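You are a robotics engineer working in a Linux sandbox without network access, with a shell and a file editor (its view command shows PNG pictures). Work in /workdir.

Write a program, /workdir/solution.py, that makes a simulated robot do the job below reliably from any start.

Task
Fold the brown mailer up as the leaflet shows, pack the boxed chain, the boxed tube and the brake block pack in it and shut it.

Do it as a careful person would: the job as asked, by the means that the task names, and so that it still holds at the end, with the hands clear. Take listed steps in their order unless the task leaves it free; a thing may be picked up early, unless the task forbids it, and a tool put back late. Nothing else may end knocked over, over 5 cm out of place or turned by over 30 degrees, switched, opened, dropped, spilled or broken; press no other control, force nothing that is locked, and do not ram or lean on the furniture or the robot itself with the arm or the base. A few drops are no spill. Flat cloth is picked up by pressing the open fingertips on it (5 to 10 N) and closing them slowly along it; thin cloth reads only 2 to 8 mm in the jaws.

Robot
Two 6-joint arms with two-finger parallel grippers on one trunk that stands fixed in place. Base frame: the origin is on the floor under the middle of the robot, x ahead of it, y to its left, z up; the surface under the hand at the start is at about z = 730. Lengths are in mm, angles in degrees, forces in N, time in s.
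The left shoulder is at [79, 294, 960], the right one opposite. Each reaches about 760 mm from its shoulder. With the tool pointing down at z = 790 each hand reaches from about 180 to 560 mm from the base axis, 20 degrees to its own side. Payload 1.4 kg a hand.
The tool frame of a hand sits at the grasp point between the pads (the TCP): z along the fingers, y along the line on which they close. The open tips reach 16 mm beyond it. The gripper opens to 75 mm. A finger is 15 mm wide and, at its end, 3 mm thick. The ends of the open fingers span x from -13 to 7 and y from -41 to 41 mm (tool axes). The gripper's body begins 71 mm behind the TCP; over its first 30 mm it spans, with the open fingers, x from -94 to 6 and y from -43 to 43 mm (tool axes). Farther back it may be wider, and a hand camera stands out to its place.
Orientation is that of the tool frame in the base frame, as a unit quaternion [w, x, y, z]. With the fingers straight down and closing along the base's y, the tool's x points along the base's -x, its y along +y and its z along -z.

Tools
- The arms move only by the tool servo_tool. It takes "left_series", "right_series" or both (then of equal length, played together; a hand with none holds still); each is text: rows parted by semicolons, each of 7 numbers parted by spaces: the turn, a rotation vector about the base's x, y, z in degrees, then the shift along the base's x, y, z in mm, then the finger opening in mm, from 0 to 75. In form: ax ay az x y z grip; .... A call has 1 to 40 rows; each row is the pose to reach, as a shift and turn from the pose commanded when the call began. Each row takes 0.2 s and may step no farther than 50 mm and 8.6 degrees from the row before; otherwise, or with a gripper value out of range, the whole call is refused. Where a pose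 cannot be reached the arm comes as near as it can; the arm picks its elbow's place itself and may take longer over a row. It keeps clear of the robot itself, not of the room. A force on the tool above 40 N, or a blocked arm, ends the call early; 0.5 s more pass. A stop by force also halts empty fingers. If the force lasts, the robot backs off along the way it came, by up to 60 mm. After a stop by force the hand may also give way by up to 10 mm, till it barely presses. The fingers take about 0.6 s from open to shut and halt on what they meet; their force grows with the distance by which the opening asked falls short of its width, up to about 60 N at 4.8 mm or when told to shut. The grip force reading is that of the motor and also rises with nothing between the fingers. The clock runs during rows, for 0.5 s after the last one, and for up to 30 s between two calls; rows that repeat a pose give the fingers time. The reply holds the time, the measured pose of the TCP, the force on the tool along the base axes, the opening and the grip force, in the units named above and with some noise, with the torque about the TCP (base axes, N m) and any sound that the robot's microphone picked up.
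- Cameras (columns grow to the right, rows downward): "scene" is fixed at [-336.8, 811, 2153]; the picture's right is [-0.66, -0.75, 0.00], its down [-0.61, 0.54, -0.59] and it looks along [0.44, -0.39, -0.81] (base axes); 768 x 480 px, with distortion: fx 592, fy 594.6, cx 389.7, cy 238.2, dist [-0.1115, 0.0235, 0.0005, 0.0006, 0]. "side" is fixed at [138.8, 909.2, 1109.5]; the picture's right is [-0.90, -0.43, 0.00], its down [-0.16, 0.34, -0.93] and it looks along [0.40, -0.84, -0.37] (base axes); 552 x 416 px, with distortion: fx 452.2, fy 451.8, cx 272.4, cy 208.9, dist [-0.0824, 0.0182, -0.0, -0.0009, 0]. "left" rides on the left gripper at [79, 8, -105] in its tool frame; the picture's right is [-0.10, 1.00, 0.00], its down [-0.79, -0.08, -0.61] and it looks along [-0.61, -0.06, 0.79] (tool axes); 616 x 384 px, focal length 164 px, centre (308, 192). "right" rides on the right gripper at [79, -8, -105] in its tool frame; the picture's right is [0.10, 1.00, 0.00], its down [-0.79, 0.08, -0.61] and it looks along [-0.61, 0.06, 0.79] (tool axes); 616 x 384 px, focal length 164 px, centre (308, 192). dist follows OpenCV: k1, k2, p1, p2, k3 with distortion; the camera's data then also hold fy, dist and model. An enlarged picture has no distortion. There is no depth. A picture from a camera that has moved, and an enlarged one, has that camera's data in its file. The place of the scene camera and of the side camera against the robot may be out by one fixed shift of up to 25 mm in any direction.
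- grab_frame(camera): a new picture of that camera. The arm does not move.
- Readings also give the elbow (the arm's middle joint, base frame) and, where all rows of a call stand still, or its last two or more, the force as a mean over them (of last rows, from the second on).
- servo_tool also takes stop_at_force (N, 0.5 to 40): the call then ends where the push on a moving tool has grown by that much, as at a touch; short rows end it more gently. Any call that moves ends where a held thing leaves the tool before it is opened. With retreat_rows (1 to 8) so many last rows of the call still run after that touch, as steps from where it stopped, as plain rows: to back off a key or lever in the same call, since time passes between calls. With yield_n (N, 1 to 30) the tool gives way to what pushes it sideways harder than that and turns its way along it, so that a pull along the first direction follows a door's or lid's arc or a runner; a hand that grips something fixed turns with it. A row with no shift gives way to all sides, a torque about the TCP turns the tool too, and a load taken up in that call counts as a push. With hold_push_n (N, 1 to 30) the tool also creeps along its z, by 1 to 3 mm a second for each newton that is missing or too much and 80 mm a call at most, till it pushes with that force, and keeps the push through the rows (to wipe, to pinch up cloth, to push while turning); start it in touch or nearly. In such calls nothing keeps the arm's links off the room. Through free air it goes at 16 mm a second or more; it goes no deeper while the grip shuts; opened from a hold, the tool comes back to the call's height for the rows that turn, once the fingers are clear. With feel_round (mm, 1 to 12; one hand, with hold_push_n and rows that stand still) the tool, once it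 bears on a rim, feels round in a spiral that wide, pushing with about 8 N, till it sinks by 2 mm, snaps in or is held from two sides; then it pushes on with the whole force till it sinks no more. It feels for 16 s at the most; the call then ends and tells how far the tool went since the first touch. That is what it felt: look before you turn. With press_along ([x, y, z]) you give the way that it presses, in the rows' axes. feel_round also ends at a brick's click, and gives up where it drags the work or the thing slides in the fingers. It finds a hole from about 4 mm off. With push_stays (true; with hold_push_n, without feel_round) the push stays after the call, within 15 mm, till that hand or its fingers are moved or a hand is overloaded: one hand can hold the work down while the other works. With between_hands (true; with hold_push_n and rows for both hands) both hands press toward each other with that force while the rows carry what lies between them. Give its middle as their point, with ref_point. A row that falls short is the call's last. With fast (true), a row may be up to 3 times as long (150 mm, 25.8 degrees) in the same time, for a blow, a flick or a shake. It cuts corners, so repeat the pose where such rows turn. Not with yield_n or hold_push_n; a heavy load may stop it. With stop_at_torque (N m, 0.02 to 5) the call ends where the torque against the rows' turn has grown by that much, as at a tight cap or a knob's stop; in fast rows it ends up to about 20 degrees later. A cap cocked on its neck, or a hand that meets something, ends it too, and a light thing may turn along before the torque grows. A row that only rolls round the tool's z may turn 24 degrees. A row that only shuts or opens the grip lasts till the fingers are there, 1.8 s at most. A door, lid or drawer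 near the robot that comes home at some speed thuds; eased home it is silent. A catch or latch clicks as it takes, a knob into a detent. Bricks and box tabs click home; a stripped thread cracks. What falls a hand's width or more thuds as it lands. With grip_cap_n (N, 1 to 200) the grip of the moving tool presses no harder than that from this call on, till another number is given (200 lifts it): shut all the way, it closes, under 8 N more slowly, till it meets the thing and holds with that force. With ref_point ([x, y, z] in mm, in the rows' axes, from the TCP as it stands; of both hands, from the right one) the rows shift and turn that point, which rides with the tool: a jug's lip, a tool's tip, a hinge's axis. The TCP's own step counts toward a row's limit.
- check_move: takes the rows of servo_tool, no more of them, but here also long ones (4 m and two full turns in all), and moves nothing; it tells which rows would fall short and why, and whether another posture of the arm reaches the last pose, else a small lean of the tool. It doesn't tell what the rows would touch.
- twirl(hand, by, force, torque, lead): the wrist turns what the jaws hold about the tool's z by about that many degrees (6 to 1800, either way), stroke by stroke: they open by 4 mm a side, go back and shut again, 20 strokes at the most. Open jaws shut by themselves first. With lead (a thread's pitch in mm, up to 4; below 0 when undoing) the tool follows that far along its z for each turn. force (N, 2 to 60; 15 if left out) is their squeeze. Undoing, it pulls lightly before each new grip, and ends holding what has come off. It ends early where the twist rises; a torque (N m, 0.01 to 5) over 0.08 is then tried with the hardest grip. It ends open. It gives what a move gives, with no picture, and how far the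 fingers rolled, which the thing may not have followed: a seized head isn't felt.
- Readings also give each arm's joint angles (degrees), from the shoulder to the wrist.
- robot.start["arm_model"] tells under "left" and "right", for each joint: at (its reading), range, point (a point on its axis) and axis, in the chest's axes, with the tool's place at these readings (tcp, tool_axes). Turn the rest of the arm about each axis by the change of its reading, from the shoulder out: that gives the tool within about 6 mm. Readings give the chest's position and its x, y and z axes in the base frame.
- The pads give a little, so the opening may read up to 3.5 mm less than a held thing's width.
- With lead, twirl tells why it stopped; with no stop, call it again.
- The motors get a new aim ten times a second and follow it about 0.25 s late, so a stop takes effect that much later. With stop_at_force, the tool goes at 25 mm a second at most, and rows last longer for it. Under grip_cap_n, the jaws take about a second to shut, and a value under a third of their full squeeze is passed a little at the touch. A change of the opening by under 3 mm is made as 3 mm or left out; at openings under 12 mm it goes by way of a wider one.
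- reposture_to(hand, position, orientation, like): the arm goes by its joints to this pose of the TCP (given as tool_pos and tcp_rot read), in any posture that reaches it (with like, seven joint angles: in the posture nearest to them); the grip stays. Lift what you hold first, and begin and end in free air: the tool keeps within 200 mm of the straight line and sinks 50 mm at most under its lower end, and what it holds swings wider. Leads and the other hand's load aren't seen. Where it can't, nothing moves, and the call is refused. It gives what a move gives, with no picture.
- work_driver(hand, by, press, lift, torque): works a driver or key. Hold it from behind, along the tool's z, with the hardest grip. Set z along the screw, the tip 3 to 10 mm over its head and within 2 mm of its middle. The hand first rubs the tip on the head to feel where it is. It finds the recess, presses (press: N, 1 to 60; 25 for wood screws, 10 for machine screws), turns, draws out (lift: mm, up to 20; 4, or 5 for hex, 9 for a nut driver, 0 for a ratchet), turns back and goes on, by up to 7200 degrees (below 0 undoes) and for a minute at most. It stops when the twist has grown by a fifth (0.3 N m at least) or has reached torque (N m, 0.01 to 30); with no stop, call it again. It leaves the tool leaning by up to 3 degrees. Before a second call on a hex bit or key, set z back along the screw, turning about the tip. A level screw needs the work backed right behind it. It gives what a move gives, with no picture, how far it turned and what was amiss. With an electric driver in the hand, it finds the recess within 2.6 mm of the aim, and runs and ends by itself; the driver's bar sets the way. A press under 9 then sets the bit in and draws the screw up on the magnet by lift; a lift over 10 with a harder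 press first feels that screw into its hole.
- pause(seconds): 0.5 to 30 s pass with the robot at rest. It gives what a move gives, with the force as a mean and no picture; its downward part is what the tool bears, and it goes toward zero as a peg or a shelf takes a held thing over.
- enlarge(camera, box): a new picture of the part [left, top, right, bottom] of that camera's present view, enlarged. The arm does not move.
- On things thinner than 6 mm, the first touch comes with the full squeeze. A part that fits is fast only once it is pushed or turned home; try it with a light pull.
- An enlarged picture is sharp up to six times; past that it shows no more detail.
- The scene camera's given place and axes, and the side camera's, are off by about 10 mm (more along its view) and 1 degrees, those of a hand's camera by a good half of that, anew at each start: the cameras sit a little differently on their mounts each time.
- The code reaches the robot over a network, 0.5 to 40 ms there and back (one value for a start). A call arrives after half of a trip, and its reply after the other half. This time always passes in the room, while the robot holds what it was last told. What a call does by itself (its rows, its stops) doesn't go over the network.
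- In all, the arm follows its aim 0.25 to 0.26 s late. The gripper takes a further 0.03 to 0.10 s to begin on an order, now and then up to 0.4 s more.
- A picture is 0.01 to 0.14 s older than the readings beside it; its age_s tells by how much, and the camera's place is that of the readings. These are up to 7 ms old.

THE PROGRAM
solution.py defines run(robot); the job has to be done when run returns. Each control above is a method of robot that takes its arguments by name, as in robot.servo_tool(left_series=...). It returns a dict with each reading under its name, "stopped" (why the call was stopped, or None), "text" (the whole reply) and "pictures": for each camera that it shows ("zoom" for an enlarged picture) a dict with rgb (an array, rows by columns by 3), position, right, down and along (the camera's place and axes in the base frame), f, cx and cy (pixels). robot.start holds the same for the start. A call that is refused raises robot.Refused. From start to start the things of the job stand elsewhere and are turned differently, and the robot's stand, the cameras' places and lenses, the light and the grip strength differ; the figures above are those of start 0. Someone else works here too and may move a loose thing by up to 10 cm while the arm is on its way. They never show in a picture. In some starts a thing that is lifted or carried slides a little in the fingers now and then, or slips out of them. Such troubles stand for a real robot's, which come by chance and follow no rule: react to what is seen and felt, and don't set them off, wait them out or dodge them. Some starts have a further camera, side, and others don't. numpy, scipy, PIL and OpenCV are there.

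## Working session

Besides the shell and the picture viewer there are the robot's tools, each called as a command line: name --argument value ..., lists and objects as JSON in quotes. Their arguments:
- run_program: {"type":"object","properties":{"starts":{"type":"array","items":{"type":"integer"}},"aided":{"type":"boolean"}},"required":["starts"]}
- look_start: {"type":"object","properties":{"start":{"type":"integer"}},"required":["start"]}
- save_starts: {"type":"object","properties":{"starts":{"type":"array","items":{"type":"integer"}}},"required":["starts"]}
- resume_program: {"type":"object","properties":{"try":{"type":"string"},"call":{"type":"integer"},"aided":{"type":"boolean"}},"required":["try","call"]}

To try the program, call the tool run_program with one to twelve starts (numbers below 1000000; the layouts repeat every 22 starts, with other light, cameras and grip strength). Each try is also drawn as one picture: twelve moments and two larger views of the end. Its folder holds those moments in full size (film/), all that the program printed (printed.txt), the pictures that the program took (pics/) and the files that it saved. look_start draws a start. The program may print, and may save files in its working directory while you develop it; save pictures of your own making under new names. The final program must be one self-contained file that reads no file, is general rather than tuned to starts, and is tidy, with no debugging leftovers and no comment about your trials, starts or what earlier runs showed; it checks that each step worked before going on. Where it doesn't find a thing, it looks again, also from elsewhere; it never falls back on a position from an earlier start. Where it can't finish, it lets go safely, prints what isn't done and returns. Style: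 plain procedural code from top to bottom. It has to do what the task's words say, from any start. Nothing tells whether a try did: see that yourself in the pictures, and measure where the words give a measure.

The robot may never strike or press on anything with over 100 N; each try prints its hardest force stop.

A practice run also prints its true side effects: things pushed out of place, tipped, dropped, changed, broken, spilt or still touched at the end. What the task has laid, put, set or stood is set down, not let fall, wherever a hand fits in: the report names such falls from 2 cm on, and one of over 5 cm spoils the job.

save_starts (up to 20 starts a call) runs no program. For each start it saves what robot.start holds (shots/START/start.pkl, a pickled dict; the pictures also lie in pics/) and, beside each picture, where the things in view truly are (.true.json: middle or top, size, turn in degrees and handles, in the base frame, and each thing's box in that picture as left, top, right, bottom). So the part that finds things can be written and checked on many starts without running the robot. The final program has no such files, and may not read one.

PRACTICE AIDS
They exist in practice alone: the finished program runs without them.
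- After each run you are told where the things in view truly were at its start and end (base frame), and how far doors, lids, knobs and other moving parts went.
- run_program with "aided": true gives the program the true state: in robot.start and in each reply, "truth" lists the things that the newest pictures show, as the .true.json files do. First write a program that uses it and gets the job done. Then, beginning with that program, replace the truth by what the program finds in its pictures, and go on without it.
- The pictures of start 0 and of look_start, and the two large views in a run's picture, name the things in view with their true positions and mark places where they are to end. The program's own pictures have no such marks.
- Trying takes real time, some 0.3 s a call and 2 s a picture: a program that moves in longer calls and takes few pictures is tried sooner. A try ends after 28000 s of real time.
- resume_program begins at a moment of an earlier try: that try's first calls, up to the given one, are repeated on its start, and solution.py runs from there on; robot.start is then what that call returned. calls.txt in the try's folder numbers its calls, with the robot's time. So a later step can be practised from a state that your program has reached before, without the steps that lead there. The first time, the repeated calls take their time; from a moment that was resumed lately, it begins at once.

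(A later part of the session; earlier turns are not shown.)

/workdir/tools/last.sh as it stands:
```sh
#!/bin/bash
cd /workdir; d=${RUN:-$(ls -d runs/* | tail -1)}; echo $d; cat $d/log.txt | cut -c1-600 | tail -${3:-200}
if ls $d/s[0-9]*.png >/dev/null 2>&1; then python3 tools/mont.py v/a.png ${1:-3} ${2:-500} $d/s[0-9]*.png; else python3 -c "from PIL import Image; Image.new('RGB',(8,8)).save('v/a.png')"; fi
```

```bash
cd /workdir; cat src/c_blank.py src/d_see.py
```

```text
# ---------------------------------------------------------------- the mailer's shape
# Flat coordinates: u along its length, v toward the lid, and the card's middle at height 0.
HALF_CARD = 1.5


def cut_pattern():
    """Each panel's parent, a point on its crease, the way it leads from there, and its outline."""
    def both(half):
        return half + [(-u, v) for u, v in half[::-1]]
    panels = {
        "base": (None, (0, 0), (0, 1), both([(98.3, -59), (98.3, 59)])),
        "front wall": ("base", (0, -59), (0, -1), both([(95, -59), (95, -120.5)])),
        "back wall": ("base", (0, 59), (0, 1), both([(95, 59), (95, 120)])),
        "lid": ("back wall", (0, 120), (0, 1), both([(87.4, 120), (87.4, 234.3)])),
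        "tuck flap": ("lid", (0, 234.3), (0, 1), both([(82.3, 234.3), (82.3, 268), (75.5, 282), (62, 288.5)]))}
    ear = [(95, 62), (146.5, 62), (150, 65.5), (150, 102), (126, 116), (95, 118)]
    wing = [(87.4, 122.5), (97, 124), (108, 131), (120, 143.5), (139, 172), (139, 210), (87.4, 227)]
    for side, s in (("left", -1), ("right", 1)):
        for name, parent, crease, outline in (
                ("front ear", "front wall", 95, [(u, -v) for u, v in ear]),
                ("back ear", "back wall", 95, ear),
                ("outer wall", "base", 98.3, [(98.3, -60), (159.3, -60.5), (159.3, 60.5), (98.3, 60)]),
                ("wall top", side + " outer wall", 159.3, [(159.3, -56), (166, -56), (166, 56), (159.3, 56)]),
                ("inner wall", side + " wall top", 166, [(166, -56), (225.3, -53.5), (225.3, 53.5), (166, 56)]),
                ("lid wing", "lid", 87.4, wing)):
            panels[f"{side} {name}"] = (parent, (s * crease, 0), (s, 0), [(s * u, v) for u, v in outline])
    return {name: (parent, vec(*point, 0), vec(*way, 0), np.array(outline, float))
            for name, (parent, point, way, outline) in panels.items()}


PANELS = cut_pattern()
FOLDS = list(PANELS)[1:]
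EDGE, CREASE, SLOT = range(3)


def blank_lines():
    """Short pieces of every cut edge, crease and slot: panel, kind, both ends and the way out of the panel."""
    lines = []

    def add(panel, kind, a, b, out, heights=(HALF_CARD, -HALF_CARD)):
        count = max(1, round(np.linalg.norm(b - a) / 28))
        for i in range(count):
            for z in heights:
                ends = [vec(*(a + (b - a) * (i + s) / count), z) for s in (0.08, 0.92)]
                lines.append((panel, kind, ends, vec(*out[:2], 0)))

    for i, (name, (parent, point, way, outline)) in enumerate(PANELS.items()):
        for a, b in zip(outline, np.roll(outline, -1, 0)):
            creases = [other for other, (above, p, w, _) in PANELS.items() if above and name in (other, above)
                       and abs((a - p[:2]) @ w[:2]) + abs((b - p[:2]) @ w[:2]) < 0.1]
            out = unit([b[1] - a[1], a[0] - b[0]])
            if name in creases:
                add(i, CREASE, a, b, way)
            elif not creases and np.linalg.norm(b - a) > 14:
                add(i, EDGE, a, b, out * np.sign(out @ (a - outline.mean(0))))
    for u in (-92, 92):
        for v in (-31, 31):
            add(0, SLOT, vec(u, v - 11), vec(u, v + 11), vec(1, 0), [HALF_CARD])
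            for end in (-12.5, 12.5):
                add(0, EDGE, vec(u - 1.5, v + end), vec(u + 1.5, v + end), vec(0, -np.sign(end)), [HALF_CARD])
    return [np.array(column) for column in zip(*lines)]


LINE_PANEL, LINE_KIND, LINE_ENDS, LINE_OUT = blank_lines()


def box_frame(x=None):
    """The middle of the mailer's base, on the table."""
    px, py, yaw = (S["x"] if x is None else x)[PART["box"]]
    return frame([px, py, TABLE], turn(UP, yaw))


def fold(name):
    return S["x"][PART["folds"]][FOLDS.index(name)]


def hinge(name, degrees):
    _, point, way, _ = PANELS[name]
    return frame(point, turn(np.cross(way, UP), degrees)) @ frame(-point)


def panel_frames(x=None):
    """For each panel, the transform that takes its flat coordinates to where it is."""
    x = S["x"] if x is None else x
    frames = {"base": box_frame(x) @ frame(HALF_CARD * UP)}
    for name, degrees in zip(FOLDS, x[PART["folds"]]):
        frames[name] = frames[PANELS[name][0]] @ hinge(name, degrees)
    return frames


def expect(what, value, spread):
    """Start the estimate of a fold, or of the mailer's place, afresh; with no value, from where it was."""
    where = np.arange(55)[PART[what]] if what in PART else [PART["folds"].start + FOLDS.index(what)]
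    if value is not None:
        S["x"][where] = value
    S["doubt"][where, :] = 0
    S["doubt"][:, where] = 0
    S["doubt"][where, where] = np.square(spread)


def hidden(points, eye, frames):
    """Which of the points lie behind a panel, seen from the eye."""
    behind = np.zeros(len(points), bool)
    for name, F in frames.items():
        outline, local, source = PANELS[name][3], apply(inv(F), points), apply(inv(F), eye)
        crosses = local[:, 2] * source[2] < 0
        share = local[:, 2:] / np.where(crosses, local[:, 2] - source[2], 1)[:, None]
        hit = (local + share * (source - local))[:, None, :2] - outline
        side = np.roll(outline, -1, 0) - outline
        area = side[:, 0] * hit[..., 1] - side[:, 1] * hit[..., 0]
        behind |= crosses & ((area > 0).all(1) | (area < 0).all(1))
    return behind


def hand_points(width):
    """Points on the fingers, the gripper's body and its camera."""
    points = [(x, y, -z) for x in (63, 95) for y in (-22, 22) for z in (105, 137)]
    for z, back, thick in ((0, -7, 3), (12, -17, 5), (25, -28, 8), (45, -47, 15), (68, -92, 25), (87, -94, 25)):
        half = max(width / 2 + thick, 43 * (z > 60))
        points += [(x, y, -z) for x in np.linspace(6, back, 2 - back // 25) for y in (-half, half)]
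    return np.array(points + [(x, y, -117) for x in (6, -44, -94) for y in (-43, 43)])


def clearance(poses, width):
    """How near the hand comes to the mailer in these poses."""
    points, least = np.vstack([apply(T, hand_points(width)) for T in poses]), 99.0
    for name, F in panel_frames().items():
        local, outline = apply(inv(F), points), PANELS[name][3]
        beyond = np.maximum(np.maximum(outline.min(0) - local[:, :2], local[:, :2] - outline.max(0)), 0)
        least = min(least, np.sqrt((beyond ** 2).sum(1) + local[:, 2] ** 2).min())
    return least
# ---------------------------------------------------------------- seeing with the hands' cameras
WIDE = [98, 0, 518, 262]
APEX = vec(6.0, 2.0, 0.0)


def told_camera(picture):
    R = np.column_stack([picture["right"], picture["down"], picture["along"]])
    return frame(picture["position"], Rotation.from_matrix(R).as_matrix())


def photo(hand, box=WIDE):
    picture = dict(S["robot"].enlarge(camera=hand, box=box)["pictures"]["zoom"])
    q = S[hand]["joints"]
    picture.update(hand=hand, joints=q, width=S[hand]["width"],
                   mount=inv(forward(S[hand]["chain"], q)[0]) @ told_camera(picture))
    return picture


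def mount(picture, x):
    error = x[PART[picture["hand"]]]
    return frame(error[6:9]) @ picture["mount"] @ frame(0, from_rotvec(error[9:12]))


def camera(picture, x=None):
    x = S["x"] if x is None else x
    slack = x[PART["play"]]
    return real(picture["hand"], picture["joints"], x) @ frame(slack[:3], from_rotvec(slack[3:])) @ mount(picture, x)


def project(picture, C, points):
    local = apply(inv(C), points)
    ray = local[..., :2] / np.maximum(local[..., 2:], 1.0)
    k = picture.get("dist", [0, 0])
    r2 = np.minimum((ray ** 2).sum(-1, keepdims=True), 1.5)
    focal = vec(picture["f"], picture.get("fy", picture["f"]))
    return ray * (1 + k[0] * r2 + k[1] * r2 ** 2) * focal + [picture["cx"] - 0.5, picture["cy"] - 0.5]


def sample(image, pixels):
    grid = pixels.astype(np.float32).reshape(-1, pixels.shape[-2], 2)
    values = cv2.remap(image, grid[..., 0], grid[..., 1], cv2.INTER_LINEAR, borderValue=[np.nan] * 4)
    return values.reshape(pixels.shape[:-1] + image.shape[2:])


def root(doubt):
    """Columns that span the doubt, each one standard deviation long."""
    size, ways = np.linalg.eigh(doubt)
    return ways[:, size > 1e-6] * np.sqrt(size[size > 1e-6])


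def see_fingertips(hand):
    """Learn how the camera sits on its mount from where the open fingers' ends show."""
    picture = photo(hand, [231, 125, 385, 221])
    red, _, blue = cv2.split(cv2.GaussianBlur(picture["rgb"].astype(np.float32), (0, 0), 0.8))
    grey = cv2.blur(red - blue, (3, 3)) < 0.62 * np.median((red - blue)[:200])
    dark = (grey & (red < (np.percentile(red[-60:], 10) + np.median(red[:200])) / 2)).astype(np.uint8)
    labels = cv2.connectedComponents(cv2.morphologyEx(dark, cv2.MORPH_OPEN, np.ones((7, 7))))[1]
    tips = np.array([(APEX + [0, picture["width"] / 2, 0]) * [1, s, 1] for s in (-1, 1)])
    expected = project(picture, mount(picture, S["x"]), tips)
    across = unit(expected[1] - expected[0])
    seen = []
    for corner in (labels[-50:, :110], labels[-50:, -110:]):
        if not corner.any():
            return False
        pixels = np.argwhere(labels == np.bincount(corner[corner > 0]).argmax())[:, ::-1]
        height = pixels @ [across[1], -across[0]]
        end = pixels[height > height.max() - 5].mean(0)
        seen.append(end + 2.5 * vec(across[1], -across[0]))
    L = root(S["doubt"])
    fit = least_squares(lambda z: np.r_[(project(picture, mount(picture, S["x"] + L @ z), tips) - seen).ravel(), z],
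                        np.zeros(L.shape[1]))
    if fit.cost > 12:
        return False
    S.update(x=S["x"] + L @ fit.x, doubt=L @ np.linalg.inv(fit.jac.T @ fit.jac) @ L.T)
    return True


def card_image(picture):
    """Brightness and redness, as logarithms; blank where a wide patch is neither card nor wood."""
    logs = np.log(picture["rgb"].astype(np.float32) + 4)
    r, g, b = np.moveaxis(cv2.blur(logs, (3, 3)), 2, 0)
    brown = (r - b > 0.2) & (r - b < 1.15) & (r - g > 0.02) & (r - g < 0.55)
    brown &= g > np.median(g[brown]) - 0.95 if brown.any() else False
    other = cv2.morphologyEx((~brown).astype(np.uint8), cv2.MORPH_OPEN, np.ones((9, 9)))
    image = np.dstack([logs[..., 1], 3 * (r - g)])
    image[cv2.dilate(other, np.ones((7, 7))) > 0] = np.nan
    return image


def finger_shadow(picture, x):
    """Where the hand's own fingers stand in its picture."""
    covered = np.zeros(picture["rgb"].shape[:2], np.uint8)
    for s in (-1, 1):
        corners = [(px, s * (picture["width"] / 2 + py), pz) for pz, back, thick in ((2, -8, 5), (-45, -47, 17))
                   for px in (7, back) for py in (-1.5, thick)]
        pixels = project(picture, mount(picture, x), np.array(corners))
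        cv2.fillConvexPoly(covered, cv2.convexHull(pixels.round().astype(np.int32)), 1)
    return covered > 0


def line_points(x, flat):
    F = np.array(list(panel_frames(x).values()))[LINE_PANEL]
    return np.einsum("nij,n...j->n...i", F[:, :3, :3], flat) + F[:, None, :3, 3]


def line_peaks(picture, image, x, reach):
    """For each line in view, the likeliest places across it (pixels from where x has it) and how clear they are."""
    C, middle = camera(picture, x), LINE_ENDS.mean(1, keepdims=True)
    points = line_points(x, np.concatenate([LINE_ENDS, middle, middle + LINE_OUT[:, None]], 1))
    pixels = project(picture, C, points)
    along = pixels[:, 1] - pixels[:, 0]
    length = np.linalg.norm(along, axis=1)
    normal = along[:, ::-1] * [1, -1] / np.maximum(length, 1e-6)[:, None]
    depth = apply(inv(C), points[:, 2])[:, 2]
    bent = np.abs(np.r_[0, x[PART["folds"]]])[LINE_PANEL] > 25
    band = (LINE_KIND == SLOT) | (LINE_KIND == CREASE) & ~bent
    scale = np.where(band, np.abs(((pixels[:, 3] - pixels[:, 2]) * normal).sum(1)), picture["f"] / np.maximum(depth, 1))
    covered = hidden(points[:, :2].reshape(-1, 3), C[:3, 3], panel_frames(x)).reshape(-1, 2).any(1)
    double = band & (np.abs(middle[:, 0, 0]) > 150)
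    use = np.flatnonzero(~covered & ~double & (depth > 40) & (scale > 0.3) & (length > 2)
                         & ~np.isnan(sample(image, pixels[:, :3])).any((1, 2)))
    if len(use) < 8:
        return None
    band, scale = band[use], scale[use]
    step = np.where(band, 0.6 * scale, 0.6)
    offsets = step[:, None] * np.arange(-reach - 10, reach + 11)
    grid = (pixels[use, 0, None, None] + np.linspace(0, 1, 16)[:, None, None] * along[use, None, None]
            + offsets[:, None, :, None] * normal[use, None, None])
    profile = sample(image, grid).mean(1)
    ridge = gaussian_filter1d(profile[..., 0] - np.nanmean(profile[..., 0], 1, keepdims=True), 3.5, 1, order=2, truncate=3.5)
    edge = np.linalg.norm(gaussian_filter1d(profile, 1.3, 1, order=1, truncate=3), axis=-1)
    response = np.nan_to_num(np.where(band[:, None], ridge / 0.0012, edge / 0.012))
    response[LINE_KIND[use] == SLOT] /= 4
    before, here, after = response[:, :-2], response[:, 1:-1], response[:, 2:]
    peaks = np.where((here > before) & (here >= after) & (here > 0) & (before * after != 0), here, 0)
    places = offsets[:, 1:-1] + step[:, None] * 0.5 * (before - after) / np.minimum(before - 2 * here + after, -1e-6)
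    best = np.argsort(-peaks, 1)[:, :6]
    clear = np.take_along_axis(peaks, best, 1) ** 3
    noise = np.hypot(0.4, scale * np.where((LINE_KIND[use] == CREASE) & ~band, 1.3, 0.45))
    return use, normal[use], np.take_along_axis(places, best, 1).clip(-999, 999), clear / (1 + clear), noise


def best_match(A, z0, places, clear, noise, tries, blur):
    """The parameters that put the most lines on peaks; lines move by A per unit of the parameters."""
    z = z0 + np.random.default_rng(0).normal(size=(tries, len(z0))) * np.linspace(0, 1.3, tries)[:, None]
    sway = np.linalg.norm(A, axis=1)
    for share in [*np.geomspace(blur, 0.02, 12), 0, 0, 0]:
        spread = np.hypot(noise, share * sway)
        miss = places - ((z - z0) @ A.T)[..., None]
        like = clear * np.exp(-0.5 * (miss / spread[:, None]) ** 2)
        total = like.sum(-1) + 1e-12
        weight = total / (total + 0.1) / spread ** 2
        goal = (like * places).sum(-1) / total + A @ z0
        normal = A.T * weight[:, None] @ A + np.eye(len(z0))
        z = np.linalg.solve(normal, ((weight * goal) @ A)[..., None])[..., 0]
    best = np.argmax(np.log(total + 0.1).sum(1) - 0.5 * (z ** 2).sum(1))
    return z[best], normal[best], total[best] / (total[best] + 0.1)


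def fit_mailer(picture):
    """Bring the estimates into line with a picture; tells how well each line in view matched (None: no fit)."""
    expect("play", 0, [0.8, 0.8, 0.6, 0.25, 0.25, 0.2])
    image = card_image(picture)
    image[finger_shadow(picture, S["x"])] = np.nan
    L = root(S["doubt"])
    z = np.zeros(L.shape[1])

    def middles(x):
        return project(picture, camera(picture, x), line_points(x, LINE_ENDS.mean(1, keepdims=True))[:, 0])

    for reach, tries, blur in ((55, 120, 0.4), (20, 1, 0.1), (8, 1, 0.03)):
        x = S["x"] + L @ z
        found = line_peaks(picture, image, x, reach)
        if found is None:
            return None
        use, normal, places, clear, noise = found
        now = middles(x)
        A = np.array([((middles(x + 0.01 * column) - now)[use] * normal).sum(1) / 0.01 for column in L.T]).T
        z, sure, matched = best_match(A, z, places, clear, noise, tries, blur)
    match = np.full(len(LINE_KIND), np.nan)
    match[use] = matched
    S["tried"] = (S["x"] + L @ z, match)
    if matched.sum() < 12 or matched.mean() < 0.4:
        return None
    S.update(x=S["x"] + L @ z, doubt=L @ np.linalg.inv(sure) @ L.T)
    return match
```

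```bash
cd /workdir; cat src/e_crease.py src/f_walls.py src/g_lid.py src/z_dev.py exp/common.py
```

```text
# ---------------------------------------------------------------- creasing flaps with one hand
def crease_frame(name, s):
    """On a crease, s from the blank's middle line: y leads out along the flat flap, z out of its parent."""
    parent, point, way, _ = PANELS[name]
    return panel_frames()[parent] @ frame(point + s * np.abs(way[[1, 0, 2]]), np.column_stack([np.cross(way, UP), way, UP]))


def flap_length(name):
    _, point, way, outline = PANELS[name]
    return ((outline - point[:2]) @ way[:2]).max()


def across(C, flip, y, z, lean, shift=0.0):
    """Jaws across a crease, leaning outward; their middle lies shift outward of the point y, z."""
    return C @ frame([0, y, z], turn([1, 0, 0], -lean)) @ frame([0, shift, 0], axes(-UP, [flip, 0, 0]))


def press_inner(hand, T, flip, width, force):
    return pushing(hand, T, -force * UP, [0, flip * width / 2, 0])


def pinch(hand, name, s, flip, roll, force, hold):
    C, angle, length = crease_frame(name, s), fold(name), flap_length(name)
    edge = length * cos(angle) + HALF_CARD * sin(angle)
    T = across(C, flip, -min(71.5 - edge, 18), 1.0, 3.5, 37.5)
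    travel(hand, frame((25 + length * sin(angle)) * UP) @ T, 100, 75)
    place(hand, [frame(4 * UP) @ T])
    move(hand, [T, frame(-1.5 * UP) @ T] + [press_inner(hand, T, flip, 75, k * force) for k in (0.4, 1)], speed=90, rest=1)
    move(hand, [], rest=1, grip=0, grip_cap_n=10); st('shut',hand)
    width = S[hand]["width"]
    gap = width - edge
    if gap > 2:
        rows = []
        for k in np.linspace(0, 1, int(roll / 6) + 1)[1:]:
            less = max(gap - 3, 0) * k
            T = across(C, flip, -gap + (gap - 4) * k, 1.0, 3.5 - roll * k, (width - less) / 2)
            rows.append((press_inner(hand, T, flip, width - less, force), width - 3.2 - 3.1 * int(less / 3.1 + 0.3)))
        must(play({hand: rows}, grip_cap_n=200)); st('rolled',hand)
        wait(hold); st('held',hand)
    T = pose(hand)
    move(hand, [frame(4 * UP) @ T @ frame([0, -flip * 4, 0]), frame(30 * UP) @ T @ frame([0, -flip * 6, 0])], grip=75,
         grip_cap_n=200)


def grab(hand, name, s, flip, lean):
    """Get the outer finger under a raised flap and take it by its faces; tells how far from the crease."""
    C, angle, length = crease_frame(name, s), fold(name), flap_length(name)
    edge = length * vec(cos(angle), sin(angle)) + 2.5 * vec(sin(angle), -cos(angle))
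    up = vec(sin(lean), cos(lean))
    depth = min(22, (apply(C, [0, *edge])[2] - TABLE - 3) / cos(lean))
    under = edge - depth * up
    travel(hand, across(C, flip, *(under + [8, 0] + 45 * up), lean, -18), 100, 36)
    place(hand, [across(C, flip, *(under + [k, 0]), lean, -18) for k in (8, 0)], speed=100)
    held = across(C, flip, *((length - depth) * up), lean)
    rows = [(between(across(C, flip, *under, lean, -w / 2), held, k), w) for w, k in ((28, 0), (20, 0), (14, 0.2), (9, 0.6))]
    must(play({hand: rows + [(held, 9)] * 2})); move(hand, [], grip=0, rest=1); st('grab',hand)
    return length - depth


def overfold(hand, name, s, flip, angle, hold, lean=22):
    C, inside = crease_frame(name, s), flap_length(name) - 7
    def T(k, width):
        return across(C, flip, -inside, 1.0, -3 - (lean - 3) * k, width / 2)
    def pressed(k, width):
        return press_inner(hand, T(k, width), flip, width, 15), width
    out = frame(12 * C[:3, 1])
    travel(hand, frame(70 * UP) @ out @ T(0, 75), 100, 75)
    place(hand, [frame(8 * UP) @ out @ T(0, 75), frame(4 * UP) @ T(0, 75)], speed=100); st('placed',hand)
    must(play({hand: [(T(0, 75), 75), (frame(-1.5 * UP) @ T(0, 75), 75), (frame(-3 * UP) @ T(0, 75), 75), pressed(0, 75)]})); st('pressed',hand)
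    last = (inside * sin(angle) + HALF_CARD * (1 + cos(angle))) / sin(angle - lean)
    must(play({hand: [pressed(k, 75) for k in np.linspace(0, 1, 9)]})); st('leaned',hand)
    rows = [pressed(1, w) for w in np.linspace(75, last, 12)]
    must(play({hand: rows + rows[-1:]})); st('over',hand); snap('over',apply(C,[0,-20,25]),70)
    wait(hold)
    must(play({hand: rows[::-2] + rows[:1] + [(frame(z * UP + y * C[:3, 1]) @ T(k, 75), 75) for y, z, k in ((0, 0, 1), (0, 4, 1), (5, 12, 0.8), (10, 35, 0.6), (10, 70, 0.4))]})); st('free',hand)


def faces(C, flip, angle, reach, tilt=0.0):
    """Holding a flap by its faces, at this reach from its crease."""
    return across(C, flip, reach * cos(angle), reach * sin(angle), 90 - angle) @ frame(0, turn([0, 1, 0], tilt))


def take(hand, T, opening=30, back=45):
    travel(hand, T @ frame([0, 0, -back]), 110, opening)
    place(hand, [T])
    move(hand, [], grip=0, rest=1); st('take',hand)
    return S[hand]["width"] > 1


def release(hand, opening=30, back=45):
    move(hand, [pose(hand)], rest=1)
    move(hand, [], grip=opening, rest=1)
    move(hand, [aim(hand) @ frame([0, 0, -back])])


def bend(hand, name, s, flip, lean, top, hold):
    C, reach = crease_frame(name, s), grab(hand, name, s, flip, lean)
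    move(hand, [faces(C, flip, a, reach) for a in np.linspace(90 - lean, top, 10)], rest=1); st('bent',hand)
    wait(hold)
    move(hand, [faces(C, flip, a, reach) for a in np.linspace(top, 0.6 * top + 3, 6)], rest=1)
    release(hand)
    expect(name, 0.58 * top, 8)


def ear_grip(name, angle, flip, reach=38, tilt=0):
    """Holding an ear of a raised wall from its top edge."""
    C = crease_frame(name, 100 * np.sign(PANELS[name][3][0, 1]))
    return C @ frame(0, turn([1, 0, 0], angle)) @ frame([0, reach, 0], axes([-np.sign(C[2, 0]), 0, 0], [0, flip, 0]))


def roomiest(hand, choices, poses):
    rooms = [motors(hand, poses(choice))[1].min() for choice in choices]
    log('room', round(max(rooms)), choices[np.argmax(rooms)])
    return choices[np.argmax(rooms)]


def turn_ear(hand, name, top, hold):
    angles = np.linspace(fold(name), top, 14)
    flip = roomiest(hand, (1, -1), lambda f: [ear_grip(name, a, f) for a in angles])
    take(hand, ear_grip(name, angles[0], flip))
    move(hand, [ear_grip(name, a, flip) for a in angles], rest=1); st('ear',hand)
    wait(hold)
    move(hand, [ear_grip(name, a, flip) for a in np.linspace(top, 0.6 * top + 3, 6)], rest=1)
    release(hand)
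    expect(name, 0.6 * top, 8)


def carry(hand, goal):
    here, there = box_frame(), frame([*goal[:2], TABLE], turn(UP, goal[2]))
    middle = frame([0, 60, 0])
    shifts = [between(here @ middle, there @ middle, k) @ inv(here @ middle) for k in np.linspace(0, 1, 9)]
    def poses(choice):
        s, flip, tilt = choice
        return [shift @ faces(crease_frame("front wall", s), flip, fold("front wall"), 38, tilt) for shift in shifts]
    path = poses(roomiest(hand, [(s, f, t) for s in (-45, 45) for f in (1, -1) for t in (0, -20, 20)], poses))
    take(hand, path[0])
    move(hand, [frame(5 * UP) @ T for T in path], speed=100)
    place(hand, path[-1:])
    release(hand)
    expect("box", goal, [8, 8, 3])


def tip_over(hand, side, angle, hold):
    """Tip the blank by its front wall, so that the table bends the flaps on that side."""
    s, B = (-1 if side == "left" else 1), box_frame()
    angles = np.linspace(0, angle, 12)
    pivot = B @ frame([s * 98.3, 0, HALF_CARD])
    def poses(choice):
        u, flip, tilt = choice
        C = crease_frame("front wall", -s * u)
        return [faces(C, flip, fold("front wall"), 36, tilt * s * flip)] + [
            pivot @ frame(0, turn([0, s, 0], a)) @ inv(pivot) @ faces(C, flip, 90, 36, tilt * s * flip) for a in angles]
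    path = poses(roomiest(hand, [(0, f, -20) for f in (1, -1)], poses))
    take(hand, path[0])
    move(hand, path, rest=1); st('tipped',hand); snap('tip',apply(B,[0,50,60]),220)
    wait(hold)
    move(hand, path[::-1], rest=1)
    release(hand)
    expect(side + " outer wall", 0.5 * angle, 8)
    expect(side + " lid wing", 0.3 * angle, 10)
# ---------------------------------------------------------------- putting the walls together
def beside(s, u, v, z, tilt, lean=0.0, shift=0.0):
    """Jaws across the wall on side s, tilted to the front and leaning outward; their middle lies shift outward of u."""
    R = turn([0, s, 0], lean) @ turn([1, 0, 0], tilt) @ axes(-UP, [0, -1, 0])
    return box_frame() @ frame([s * u, v, z], R) @ frame([0, -s * shift, 0])


def side_point(outer, top, reach):
    """Where the inner wall's outer face is, at this reach from its crease: distance from the middle and height."""
    way = outer + top
    return (vec(98.3, HALF_CARD) + 61 * vec(cos(outer), sin(outer)) + 6.7 * vec(cos(way - top / 2), sin(way - top / 2))
            + reach * vec(cos(way), sin(way)) + HALF_CARD * vec(sin(way), -cos(way)))


def roll_rows(s, outer, top, v, tilt, reach=37):
    """One finger wraps the side flap over the ears, while the other comes down outside it."""
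    rows = []
    for a, top in zip(np.r_[np.linspace(outer, 90, 10), [90] * 22], np.r_[np.linspace(top, 35, 10), np.linspace(42, 172, 22)]):
        u, z = side_point(a, top, reach)
        if a + top < 103:
            u, z = side_point(a, top, 59) - (59 - reach) * vec(cos(103), sin(103))
        u += np.interp(a + top, [150, 190], [3, 0])
        width = np.clip(100 + np.interp(top, [110, 140, 172], [25, 6, 1]) - u, 0, 60)
        rows.append((beside(s, u, v, z, tilt, 0, width / 2), width))
    return rows


def by_back_ear(s, wall, height, reach, tilt):
    """Holding a back ear by its faces, with the back wall at this angle."""
    return beside(s, 95, 59 + height * cos(wall) - reach * sin(wall), HALF_CARD + height * sin(wall) + reach * cos(wall),
                  tilt + wall)


def by_front_ear(s, wall, height, reach, tilt):
    return beside(s, 95, -59 - height * cos(wall) + reach * sin(wall), HALF_CARD + height * sin(wall) + reach * cos(wall),
                  tilt + 90 - wall)
# ---------------------------------------------------------------- the lid
def lid_frame(angle):
    """On the lid's hinge: z leads along the lid, y out of its top."""
    return box_frame() @ frame([0, 59, 62.5], turn([1, 0, 0], angle))


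def by_wing(s, angle, tilt, flip, lid=0.0, height=62, reach=30):
    """Holding a lid wing by its faces, from above and outside."""
    wing = lid_frame(lid) @ frame([s * 87.4, 0, height], turn(UP, -s * angle))
    return wing @ frame([s * reach, 0, 0], axes([-s * sin(tilt), 0, -cos(tilt)], [s * flip, 0, 0]))


def by_tuck(angle, lid, flip, u=0.0, tilt=0.0, reach=32):
    """Holding the tuck flap by its faces."""
    tuck = lid_frame(lid) @ frame([u, 0, 114.3], turn([1, 0, 0], angle))
    return tuck @ frame([0, 0, reach], axes([-sin(tilt), 0, -cos(tilt)], [flip, 0, 0]))


def astride(lid, tuck, reach, lean, flip, u, spare=0.0):
    """One fingertip on the tuck flap's face, at this reach from its crease, and the other on the lid."""
    flap = lid_frame(lid) @ frame([u, 0, 114.3], turn([1, 0, 0], tuck))
    front = apply(flap, [0, HALF_CARD, reach])
    R = box_frame()[:3, :3] @ turn([1, 0, 0], lean) @ axes(-UP, [flip, 0, 0])
    width = min((reach * sin(tuck) + HALF_CARD * (1 - cos(tuck))) / cos(lid - lean) + spare, 75)
    return frame(front, R) @ frame([0, -flip * width / 2, 0]), width


def on_lid(lid, back, lean, width, flip, u):
    """The rear fingertip on the lid, this far behind its front edge."""
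    R = box_frame()[:3, :3] @ turn([1, 0, 0], lean) @ axes(-UP, [flip, 0, 0])
    return frame(apply(lid_frame(lid), [u, HALF_CARD, 114.3 - back]), R) @ frame([0, flip * width / 2, 0]), width


# ---------------------------------------------------------------- dev helpers
import pickle, time, traceback
from PIL import Image
np.set_printoptions(precision=1, suppress=True, linewidth=200)
DEV = dict(n=0, calls=[], truth={}, t0=time.time(), simt=0)


def log(*a):
    with open("log.txt", "a") as f:
        print(f"[{DEV.get('base', 0) + len(DEV['calls'])} {DEV['simt']:.0f}s]", *a, file=f)


def remember():
    n = DEV.get('base', 0) + len(DEV['calls'])
    DEV.setdefault('states', {})[n] = pickle.dumps((n, {k: v for k, v in S.items() if k != 'robot'}))


class Spy:
    def __init__(self, robot):
        self.r = robot; self.start = robot.start; self.Refused = robot.Refused
        self.keep("start", {}, robot.start); DEV['calls'].clear()
        DEV['cams'] = dict(robot.start.get('pictures', {}))
    def keep(self, name, kw, r):
        for t in r.get("truth", []): DEV["truth"][t["name"].replace("brown mailer ", "")] = dict(t, call=len(DEV['calls']) + 1)
        DEV['simt'] = r.get('time', DEV['simt'])
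        DEV['last'] = r
        DEV["calls"].append((name, kw, {k: (v if k != "pictures" else {c: {a: b for a, b in p.items() if a != 'rgb'} for c, p in v.items()}) for k, v in r.items()}))
        if r.get('stopped'): log('STOPPED', r['stopped'])
        for k in r:
            if not (k.startswith(('left_', 'right_', 'chest')) or 'joints allow' in k or k in ('stopped', 'text', 'time', 'truth', 'pictures', 'taken', 'arm_model', 'stops so far') or k.startswith('stopped in')) and name not in ('check_move', 'enlarge', 'start'): log('NOTE', k, r[k])
    def __getattr__(self, name):
        def call(**kw):
            remember()
            r = getattr(self.r, name)(**kw); self.keep(name, kw, r); return r
        return call


def dev_proj(p, X):
    d = np.array(X) - p['position']
    x = d @ p['right'] / (d @ p['along']); y = d @ p['down'] / (d @ p['along'])
    k = p.get('dist', [0] * 5); r2 = x * x + y * y; s = 1 + k[0] * r2 + k[1] * r2 * r2
    return np.array([p['cx'] + p['f'] * x * s, p['cy'] + p.get('fy', p['f']) * y * s]), d @ p['along']


def snap(name, X, half=150, cam='side'):
    if cam not in DEV['cams']:
        DEV['cams'][cam] = S['robot'].grab_frame(camera=cam)['pictures'][cam]
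    p = DEV['cams'][cam]; c, d = dev_proj(p, X); H, W = p['rgb'].shape[:2]
    h = min(half * p['f'] / d, H / 2 - 1); w = h * W / H
    c = np.clip(c, [w, h], [W - w, H - h])
    z = S['robot'].enlarge(camera=cam, box=[int(c[0] - w), int(c[1] - h), int(c[0] + w), int(c[1] + h)])
    Image.fromarray(z['pictures']['zoom']['rgb']).save(f"s{DEV['n']:02d}_{name}.png"); DEV['n'] += 1


def true_box():
    m = DEV['truth']['brown mailer']
    return frame([m['centre'][0], m['centre'][1], TABLE], turn(UP, m['yaw']))


def angles():
    n = len(DEV['calls']); m = DEV['truth'].get('brown mailer')
    if not m: return ''
    ab = lambda k: ''.join(w[0] for w in k.split()).upper() if k != 'lid' else 'LID'
    return f"M{m['centre'][0]:.0f},{m['centre'][1]:.0f},{m['centre'][2]:.0f},{m['yaw']:.0f},t{m.get('tilt')}{'' if m['call']>=n else '?'} " + ' '.join(f"{ab(k)}={t['now']:.0f}" for k, t in sorted(DEV['truth'].items()) if 'now' in t and t['call'] >= n and abs(t['now'])>1.5)


def state(hand, M=np.eye(4), tag=''):
    a = S[hand]; A = inv(M) @ aim(hand); Rd = inv(M) @ pose(hand)
    log(tag, hand[0], 'aim', A[:3, 3], 'read', Rd[:3, 3], 'F', a['force'] @ M[:3, :3], 'w', a['width'], angles())


def mark(name):
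    n = DEV.get('base', 0) + len(DEV['calls'])
    log('MARK', name, 'call', n, 'real', round(time.time() - DEV['t0']), angles())
    pickle.dump((n, {k: v for k, v in S.items() if k != 'robot'}), open(f'mark_{name}.pkl', 'wb'))


def resume(robot):
    import base64, zlib
    n, state = pickle.loads(zlib.decompress(base64.b64decode(RESUME)))
    S.clear(); S.update(state); S['robot'] = robot; DEV['base'] = n


def overlay(picture, x=None, match=None):
    x = S['x'] if x is None else x
    im = picture['rgb'].astype(np.float32); im = np.clip(im * 150 / np.median(im[:200, :, 0]), 0, 255).astype(np.uint8)
    P = project(picture, camera(picture, x), line_points(x, LINE_ENDS))
    for i, p in enumerate(P):
        m = 1 if match is None else match[i]
        if np.isnan(m) or abs(p).max() > 3000: continue
        a, b = p[0] * .75 + p[1] * .25, p[0] * .25 + p[1] * .75
        cv2.line(im, tuple((a * 16).round().astype(int).tolist()), tuple((b * 16).round().astype(int).tolist()), (0, 255, 255) if m > .5 else (255, 0, 0), 1, cv2.LINE_AA, 4)
    return im


def must(why):
    if why: raise RuntimeError(why)


def run(robot):
    spy = Spy(robot)
    try:
        main(spy)
    except Exception:
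        log('\n'.join(l for l in traceback.format_exc().splitlines()[3:] if not set(l) <= set(' ~^')))
    finally:
        pickle.dump(DEV['calls'], open('calls.pkl', 'wb'))
        remember(); pickle.dump(DEV['states'], open('states.pkl', 'wb'))
        log('real time', time.time() - DEV['t0'])
sn,cs=sin,cos
L='left'
def keep_pic(name,p):
    x,m=S.get('tried',(S['x'],None))
    Image.fromarray(overlay(p,x,m)).save(f"s{DEV['n']:02d}_{name}.png"); DEV['n']+=1
def see(hand=L,name=None,box=WIDE):
    p=photo(hand,box); x0,d0=S['x'].copy(),S['doubt'].copy(); m=fit_mailer(p); x,mm=S['tried']
    DEV['k']=DEV.get('k',0)+1
    pickle.dump(dict(p=p,x=x0,doubt=d0,truth=DEV['truth'],chain=S[hand]['chain'],call=len(DEV['calls'])),open(f"look{DEV['k']:03d}.pkl",'wb'))
    log('see',name,m is not None,f'{np.nansum(mm):.0f}/{(~np.isnan(mm)).sum()}',x[30:33],'play',x[49:52],{n:round(a) for n,a in zip(FOLDS,x[33:49]) if abs(a)>1},'|',angles())
    if name: keep_pic(name,p)
    return m
def handsnap(hand, name, box=(208,110,408,235)):
    z = S['robot'].enlarge(camera=hand, box=list(box))
    Image.fromarray(z['pictures']['zoom']['rgb']).save(f"s{DEV['n']:02d}_{name}.png"); DEV['n'] += 1
def st(t,h=L):
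    M=box_frame(); T=inv(M)@pose(h); w=S[h]['width']
    I=lambda a:','.join(str(round(x)) for x in a); now=angles().split(); old=DEV.setdefault('said',{}); new=[a for a in now if old.get(a.split('=')[0] if '=' in a else 'M')!=a]; old.update({(a.split('=')[0] if '=' in a else 'M'):a for a in now})
    log(t,h[0],'@'+I(T[:3,3]),'z'+I(np.degrees(np.arcsin(T[:2,2]))),'F'+I(S[h]['force']@M[:3,:3]),f"w{w} g{S[h]['squeeze']:.0f}",*new)
def side(name,p=(0,0,30),half=150,cam='side'): snap(name,apply(box_frame(),p),half,cam)
DOWN=axes(-UP,[-1,0,0])
def rebegin(robot):
    resume(robot); note(robot.start)
def true_fold(n): return DEV['truth'].get(n,{}).get('now',99)
def view(h=L,name=None,z=110):
    travel(h,box_frame()@frame([0,0,z],axes(-UP,[0,-1,0])),100); move(h,[],rest=1); expect('box',None,[8,8,4]); return see(h,name)
def wait(t): note(S['robot'].pause(seconds=t))
R='right'
def park(h):
    s=1 if h==L else -1
    travel(h,frame([290,s*400,930],turn(UP,s*20)@DOWN),190)
def zoom(h,name,p,half=30):
    q=S['robot'].grab_frame(camera=h)['pictures'][h]; T=forward(S[h]['chain'],S[h]['joints'])[0]
    q=dict(q,hand=h,joints=S[h]['joints'],mount=inv(T)@told_camera(q)); c=project(q,camera(q),apply(box_frame(),p)); c=np.clip(c,[half*1.6,half],[616-half*1.6,384-half])
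    handsnap(h,name,[int(c[0]-half*1.6),int(c[1]-half),int(c[0]+half*1.6),int(c[1]+half)])
def sp(outer,wt,iw,reach):
    way=outer+wt+iw
    return vec(98.3,1.5)+61*vec(cs(outer),sn(outer))+6.7*vec(cs(outer+wt),sn(outer+wt))+reach*vec(cs(way),sn(way))+1.5*vec(sn(way),-cs(way))
def roll(h,s,v,t):
    o=fold(HANDS[s>0]+' outer wall'); B=box_frame()
    rows=roll_rows(s,o,8,v,t,32)[:10]; T=rows[0][0]
    move(h,[frame(12*s*B[:3,0]+50*UP)@T,frame(12*s*B[:3,0])@T],grip=0,rest=1); move(h,[T],speed=60)
    must(play({h:rows+rows[-1:]})); st('up',h)
    K=np.array([(18,17,32,135),(54,19,36,123),(73,17,40,116),(90,17,44,108),(90,40,47,101),(90,60,50,100.5),(90,72,52,100.5),(90,82,54,100.5),(90,88,57,100.5)])
    for a,b in zip(K,K[1:]):
        rows=[]
        for wt,iw,r,o in np.linspace(a,b,5)[1:]:
            u,z=sp(90,wt,iw,r); w=min(o-u,66); rows.append((beside(s,u,v,z,t,0,w/2),w))
        must(play({h:rows+rows[-1:]})); st(f'roll{b[:2]}',h)
    mark('rolled'+h)
    move(h,[],grip=7,rest=3); st('squeezed',h)
    move(h,[],grip=40,rest=3); st('open',h)
def slide(hand, goal):
    here, there = box_frame(), frame([*goal[:2], TABLE], turn(UP, goal[2]))
    shifts = [between(here, there, k) @ inv(here) for k in np.linspace(0, 1, 9)]
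    def poses(choice):
        s, flip, tilt = choice
        return [shift @ faces(crease_frame("front wall", s), flip, 90, 38, tilt) for shift in shifts]
    path = poses(roomiest(hand, [(25*f, f, t) for f in (1, -1) for t in (0, -20, 20)], poses))
    take(hand, path[0],18)
    place(hand, path, speed=70); st('slid')
    release(hand,18)
    expect("box", goal, [8, 8, 5])
def true_look():
    if 'brown mailer' not in DEV['truth']: return
    m=DEV['truth']['brown mailer']; expect('box',[m['centre'][0],m['centre'][1],m['yaw']],[3,3,1.5])
def front_view(name):
    true_look(); travel(L,beside(-1,0,-70,130,35),130,60); move(L,[],rest=2); true_look(); assert see(L,name) is not None
def seq(f,K,n=5,snapit=()):
    for i,(a,b) in enumerate(zip(K,K[1:])):
        rows=[f(*k) for k in np.linspace(a,b,n+1)[1:]]
        must(play({L:rows+rows[-1:]})); st(f'{b}')
        if i in snapit: side('c',(0,-20,90),95)
```

```bash
cd /workdir; for f in e29 e35 e38 e39; do echo "#### $f"; cat exp/$f.py; done; cat tools/build.py tools/l.sh
```

```text
#### e29
def item_frame(n):
    t=DEV['truth'][n]; return frame([*t['centre'][:2],t['foot_top_z'][0]],turn(UP,t['yaw']))
def main(robot):
    rebegin(robot)
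    park(L)
    Ts={'boxed chain':(454,-181,-156),'boxed tube':(486,-257,-159),'brake block pack':(424,-111,-157)}
    for n,u,w,z,s in (('boxed chain',-36,52,6,-1),('boxed tube',46,44,16,1),('brake block pack',6,36,6,0)):
        x,y,a=Ts[n]; G=frame([x,y,739+z],turn(UP,a+180)@turn([0,1,0],-28)@DOWN)
        if s==0:
            travel(R,beside(1,4,-10,85,28),85,0); place(R,[beside(1,6,0,12,28)]); 
            must(play({R:[(aim(R),g) for g in np.linspace(10,62,10)]})); st('spread',R); move(R,[],grip=50,rest=1); move(R,[beside(1,4,-10,85,28)])
        travel(R,frame(45*UP)@G,85,w+18); place(R,[G]); st('at',R)
        move(R,[],grip=0,grip_cap_n=14,rest=2); st('shut',R)
        move(R,[frame(40*UP)@G],speed=80,rest=3); st('lifted',R)
        travel(R,beside(1,u,-10,75+z,28),75+z); handsnap(R,'held',(154,80,462,272))
        place(R,[beside(1,u,0,75+z,28),beside(1,u,0,z+9,28)],speed=80); st('low',R)
        move(R,[frame(-6*UP)@aim(R)],rest=2); st('down',R)
        move(R,[aim(R)@frame([0,s*3,0])],grip=w+7,grip_cap_n=200,rest=2); st('open',R)
        move(R,[frame(75*UP)@aim(R)],speed=80); log(DEV['truth'].get(n))
    handsnap(R,'packed',(154,50,462,242)); park(R); mark('packed')
#### e35
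def main(robot):
    rebegin(robot)
    def A(lid,tuck,reach,lean,spare,f):
        T,w=astride(lid,tuck,reach,lean,1,25,spare)
        return pushing(L,T,f*unit(apply(lid_frame(0),[25,0,0])-apply(T,[0,w/2,0])),[0,w/2,0]),w
    T,w=A(0,42,44,10,20,0); travel(L,frame(20*UP)@T,200,w); place(L,[T]); st('on')
    seq(A,[(0,42,44,10,20,0),(0,80,43,8,12,3),(0,115,42,4,4,4),(0,150,42,0,0,4)],8,snapit=(2,)); wait(12); st('held'); mark('over')
    seq(A,[(0,150,42,0,0,4),(20,130,42,5,0,3),(45,122,42,18,0,3),(60,120,42,28,0,3),(68,116,42,32,0,3)],6,snapit=(2,3)); mark('entry')
    seq(lambda *k:on_lid(*k,1,25),[(68,47,32,49),(70,47,22,54),(73,47,14,62),(80,47,10,66),(90,47,10,66)],snapit=(1,3))
    move(L,[pushing(L,aim(L),-8*UP)],rest=2); st('pressed'); wait(10); st('held'); mark('pressed')
    move(L,[frame(60*UP)@pose(L)],speed=50,rest=3); st('off'); side('off',(0,-20,70),110); wait(20); st('later')
#### e38
def main(robot):
    rebegin(robot)
    def A(lid,tuck,reach,lean,spare,f=0):
        T,w=astride(lid,tuck,reach,lean,1,25,spare)
        return pushing(L,T,f*box_frame()[:3,1],[0,w/2,0]),w
    def Bk(lid,back,lean,w,f):
        T,w=on_lid(lid,back,lean,w,1,25); return pushing(L,T,-f*lid_frame(lid)[:3,1],[0,-w/2,0]),w
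    seq(A,[(0,150,42,0,0),(0,115,42,2,6),(0,60,42,2,18)],5); expect('tuck flap',89,4)
    P=lambda u,z: beside(1,u,-14,z,42)
    travel(L,P(-50,30)@frame([0,0,-100]),120,0); place(L,[P(-50,30)])
    move(L,[pushing(L,P(-50,26),-4*UP)],rest=1); st('press'); move(L,[pushing(L,P(-18,26),-4*UP)],speed=30,rest=1); st('drag'); move(L,[frame(12*UP)@pose(L),P(-30,30)@frame([0,0,-100])]); log(DEV['truth'].get('boxed chain'))
    front_view('f'); mark('ready')
    travel(L,Bk(-5,-10,2,75,0)[0],200,75); move(L,[Bk(-4,12,2,75,0)[0]],grip_cap_n=10)
    seq(Bk,[(-2,12,2,75,0),(20,14,12,75,1.5),(45,16,20,75,2),(66,18,20,75,2)],8); wait(8); st('held')
    seq(Bk,[(63,18,20,75,2),(33,16,20,75,0)],4); move(L,[frame(40*UP)@aim(L)])
    expect('lid',35,6); expect('tuck flap',89,4); front_view('half'); mark('half')
    a=fold('lid'); t=fold('tuck flap')
    T,w=A(a,t,38,20,6); travel(L,frame(15*UP)@T,160,w); place(L,[T]); st('on')
    seq(A,[(a,t,38,20,6,0),(a+10,108,38,22,2,0),(60,116,38,28,0,0),(70,114,38,32,0,0)],6,snapit=(2,)); mark('entry')
    seq(Bk,[(70,43,32,47,0),(72,43,22,52,2),(75,43,14,62,2),(80,43,5,70,2),(91,43,5,70,2)],snapit=(1,3))
    move(L,[pushing(L,aim(L),-8*UP)],rest=2); st('pressed'); wait(10); st('held'); mark('pressed')
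    move(L,[frame(60*UP)@pose(L)],speed=50,rest=3); st('off'); side('off',(0,-20,70),110); wait(20); st('later')
#### e39
def top_view(name):
    true_look(); travel(L,box_frame()@frame([70,-20,190],axes([-.2,0,-1],[1,0,0])),130,75); move(L,[],rest=2); true_look(); assert see(L,name) is not None
def main(robot):
    rebegin(robot)
    def Bk(lid,back,lean,w,f):
        T,w=on_lid(lid,back,lean,w,1,15); return pushing(L,T,-f*lid_frame(lid)[:3,1],[0,-w/2,0]),w
    move(L,[frame(40*UP)@aim(L)])
    expect('lid',33,5); expect('tuck flap',89,4); top_view('half'); mark('half')
    a=fold('lid')
    travel(L,Bk(a-8,0,10,75,0)[0],160,75); place(L,[Bk(a-5,33,10,75,0)[0]]); st('on')
    seq(Bk,[(a-5,33,10,75,0),(a,34,10,75,1),(50,35,19,75,3),(50,35,19,40,3),(60,35,29,40,3),(69,35,38,40,3)],6,snapit=(2,4)); mark('entry')
    assert true_fold('tuck flap')>98 and true_fold('lid')>55
    seq(Bk,[(69,35,38,40,3),(71,35,24,46,3),(73,35,15,62,3),(80,35,5,70,3),(90,35,5,70,3)],snapit=(1,3))
    move(L,[pushing(L,aim(L),-8*UP)],rest=2); st('pressed'); wait(10); st('held'); mark('pressed')
    move(L,[frame(60*UP)@pose(L)],speed=50,rest=3); st('off'); side('off',(0,-20,70),110); wait(20); st('later')
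import sys,glob,base64,zlib,pickle
parts=sorted(glob.glob('/workdir/src/*.py'))+[a for a in sys.argv[1:] if a.endswith('.py')]
txt='\n\n'.join(open(p).read() for p in parts)
res=None
for a in sys.argv[1:]:
    if '=' in a: txt+='\n'+a+'\n'
    elif ':' in a:
        run,name=a.split(':'); run,_,st=run.partition('_'); d=glob.glob(f'/workdir/runs/{int(run):03d}_start{st or "*"}')[0]
        b=pickle.load(open(f'{d}/states.pkl','rb'))[int(name)] if name.isdigit() else open(f'{d}/mark_{name}.pkl','rb').read(); res=name
        txt+='\nRESUME=%r\n'%base64.b64encode(zlib.compress(b))
        print('resume',d.split('/')[-1],pickle.loads(b)[0])
txt+='\nRESUME_AT=%r\n'%res
open('/workdir/solution.py','w').write(txt)
compile(txt,'solution.py','exec')
#!/bin/bash
/workdir/tools/last.sh ${1:-3} ${2:-450} ${3:-200} | sed -E 's/ ([lr]) \[.*\] w/ \1 w/; s/play \[[^]]*\] //; s/left /L/g; s/right /R/g; s/(f)ront |(b)ack |(o)uter |(i)nner /\1\2\3\4/g; s/wall top/wt/g; s/wall/w/g; s/ear\x27/e/g; s/\x27//g; s/: /:/g' | cut -c1-250
```

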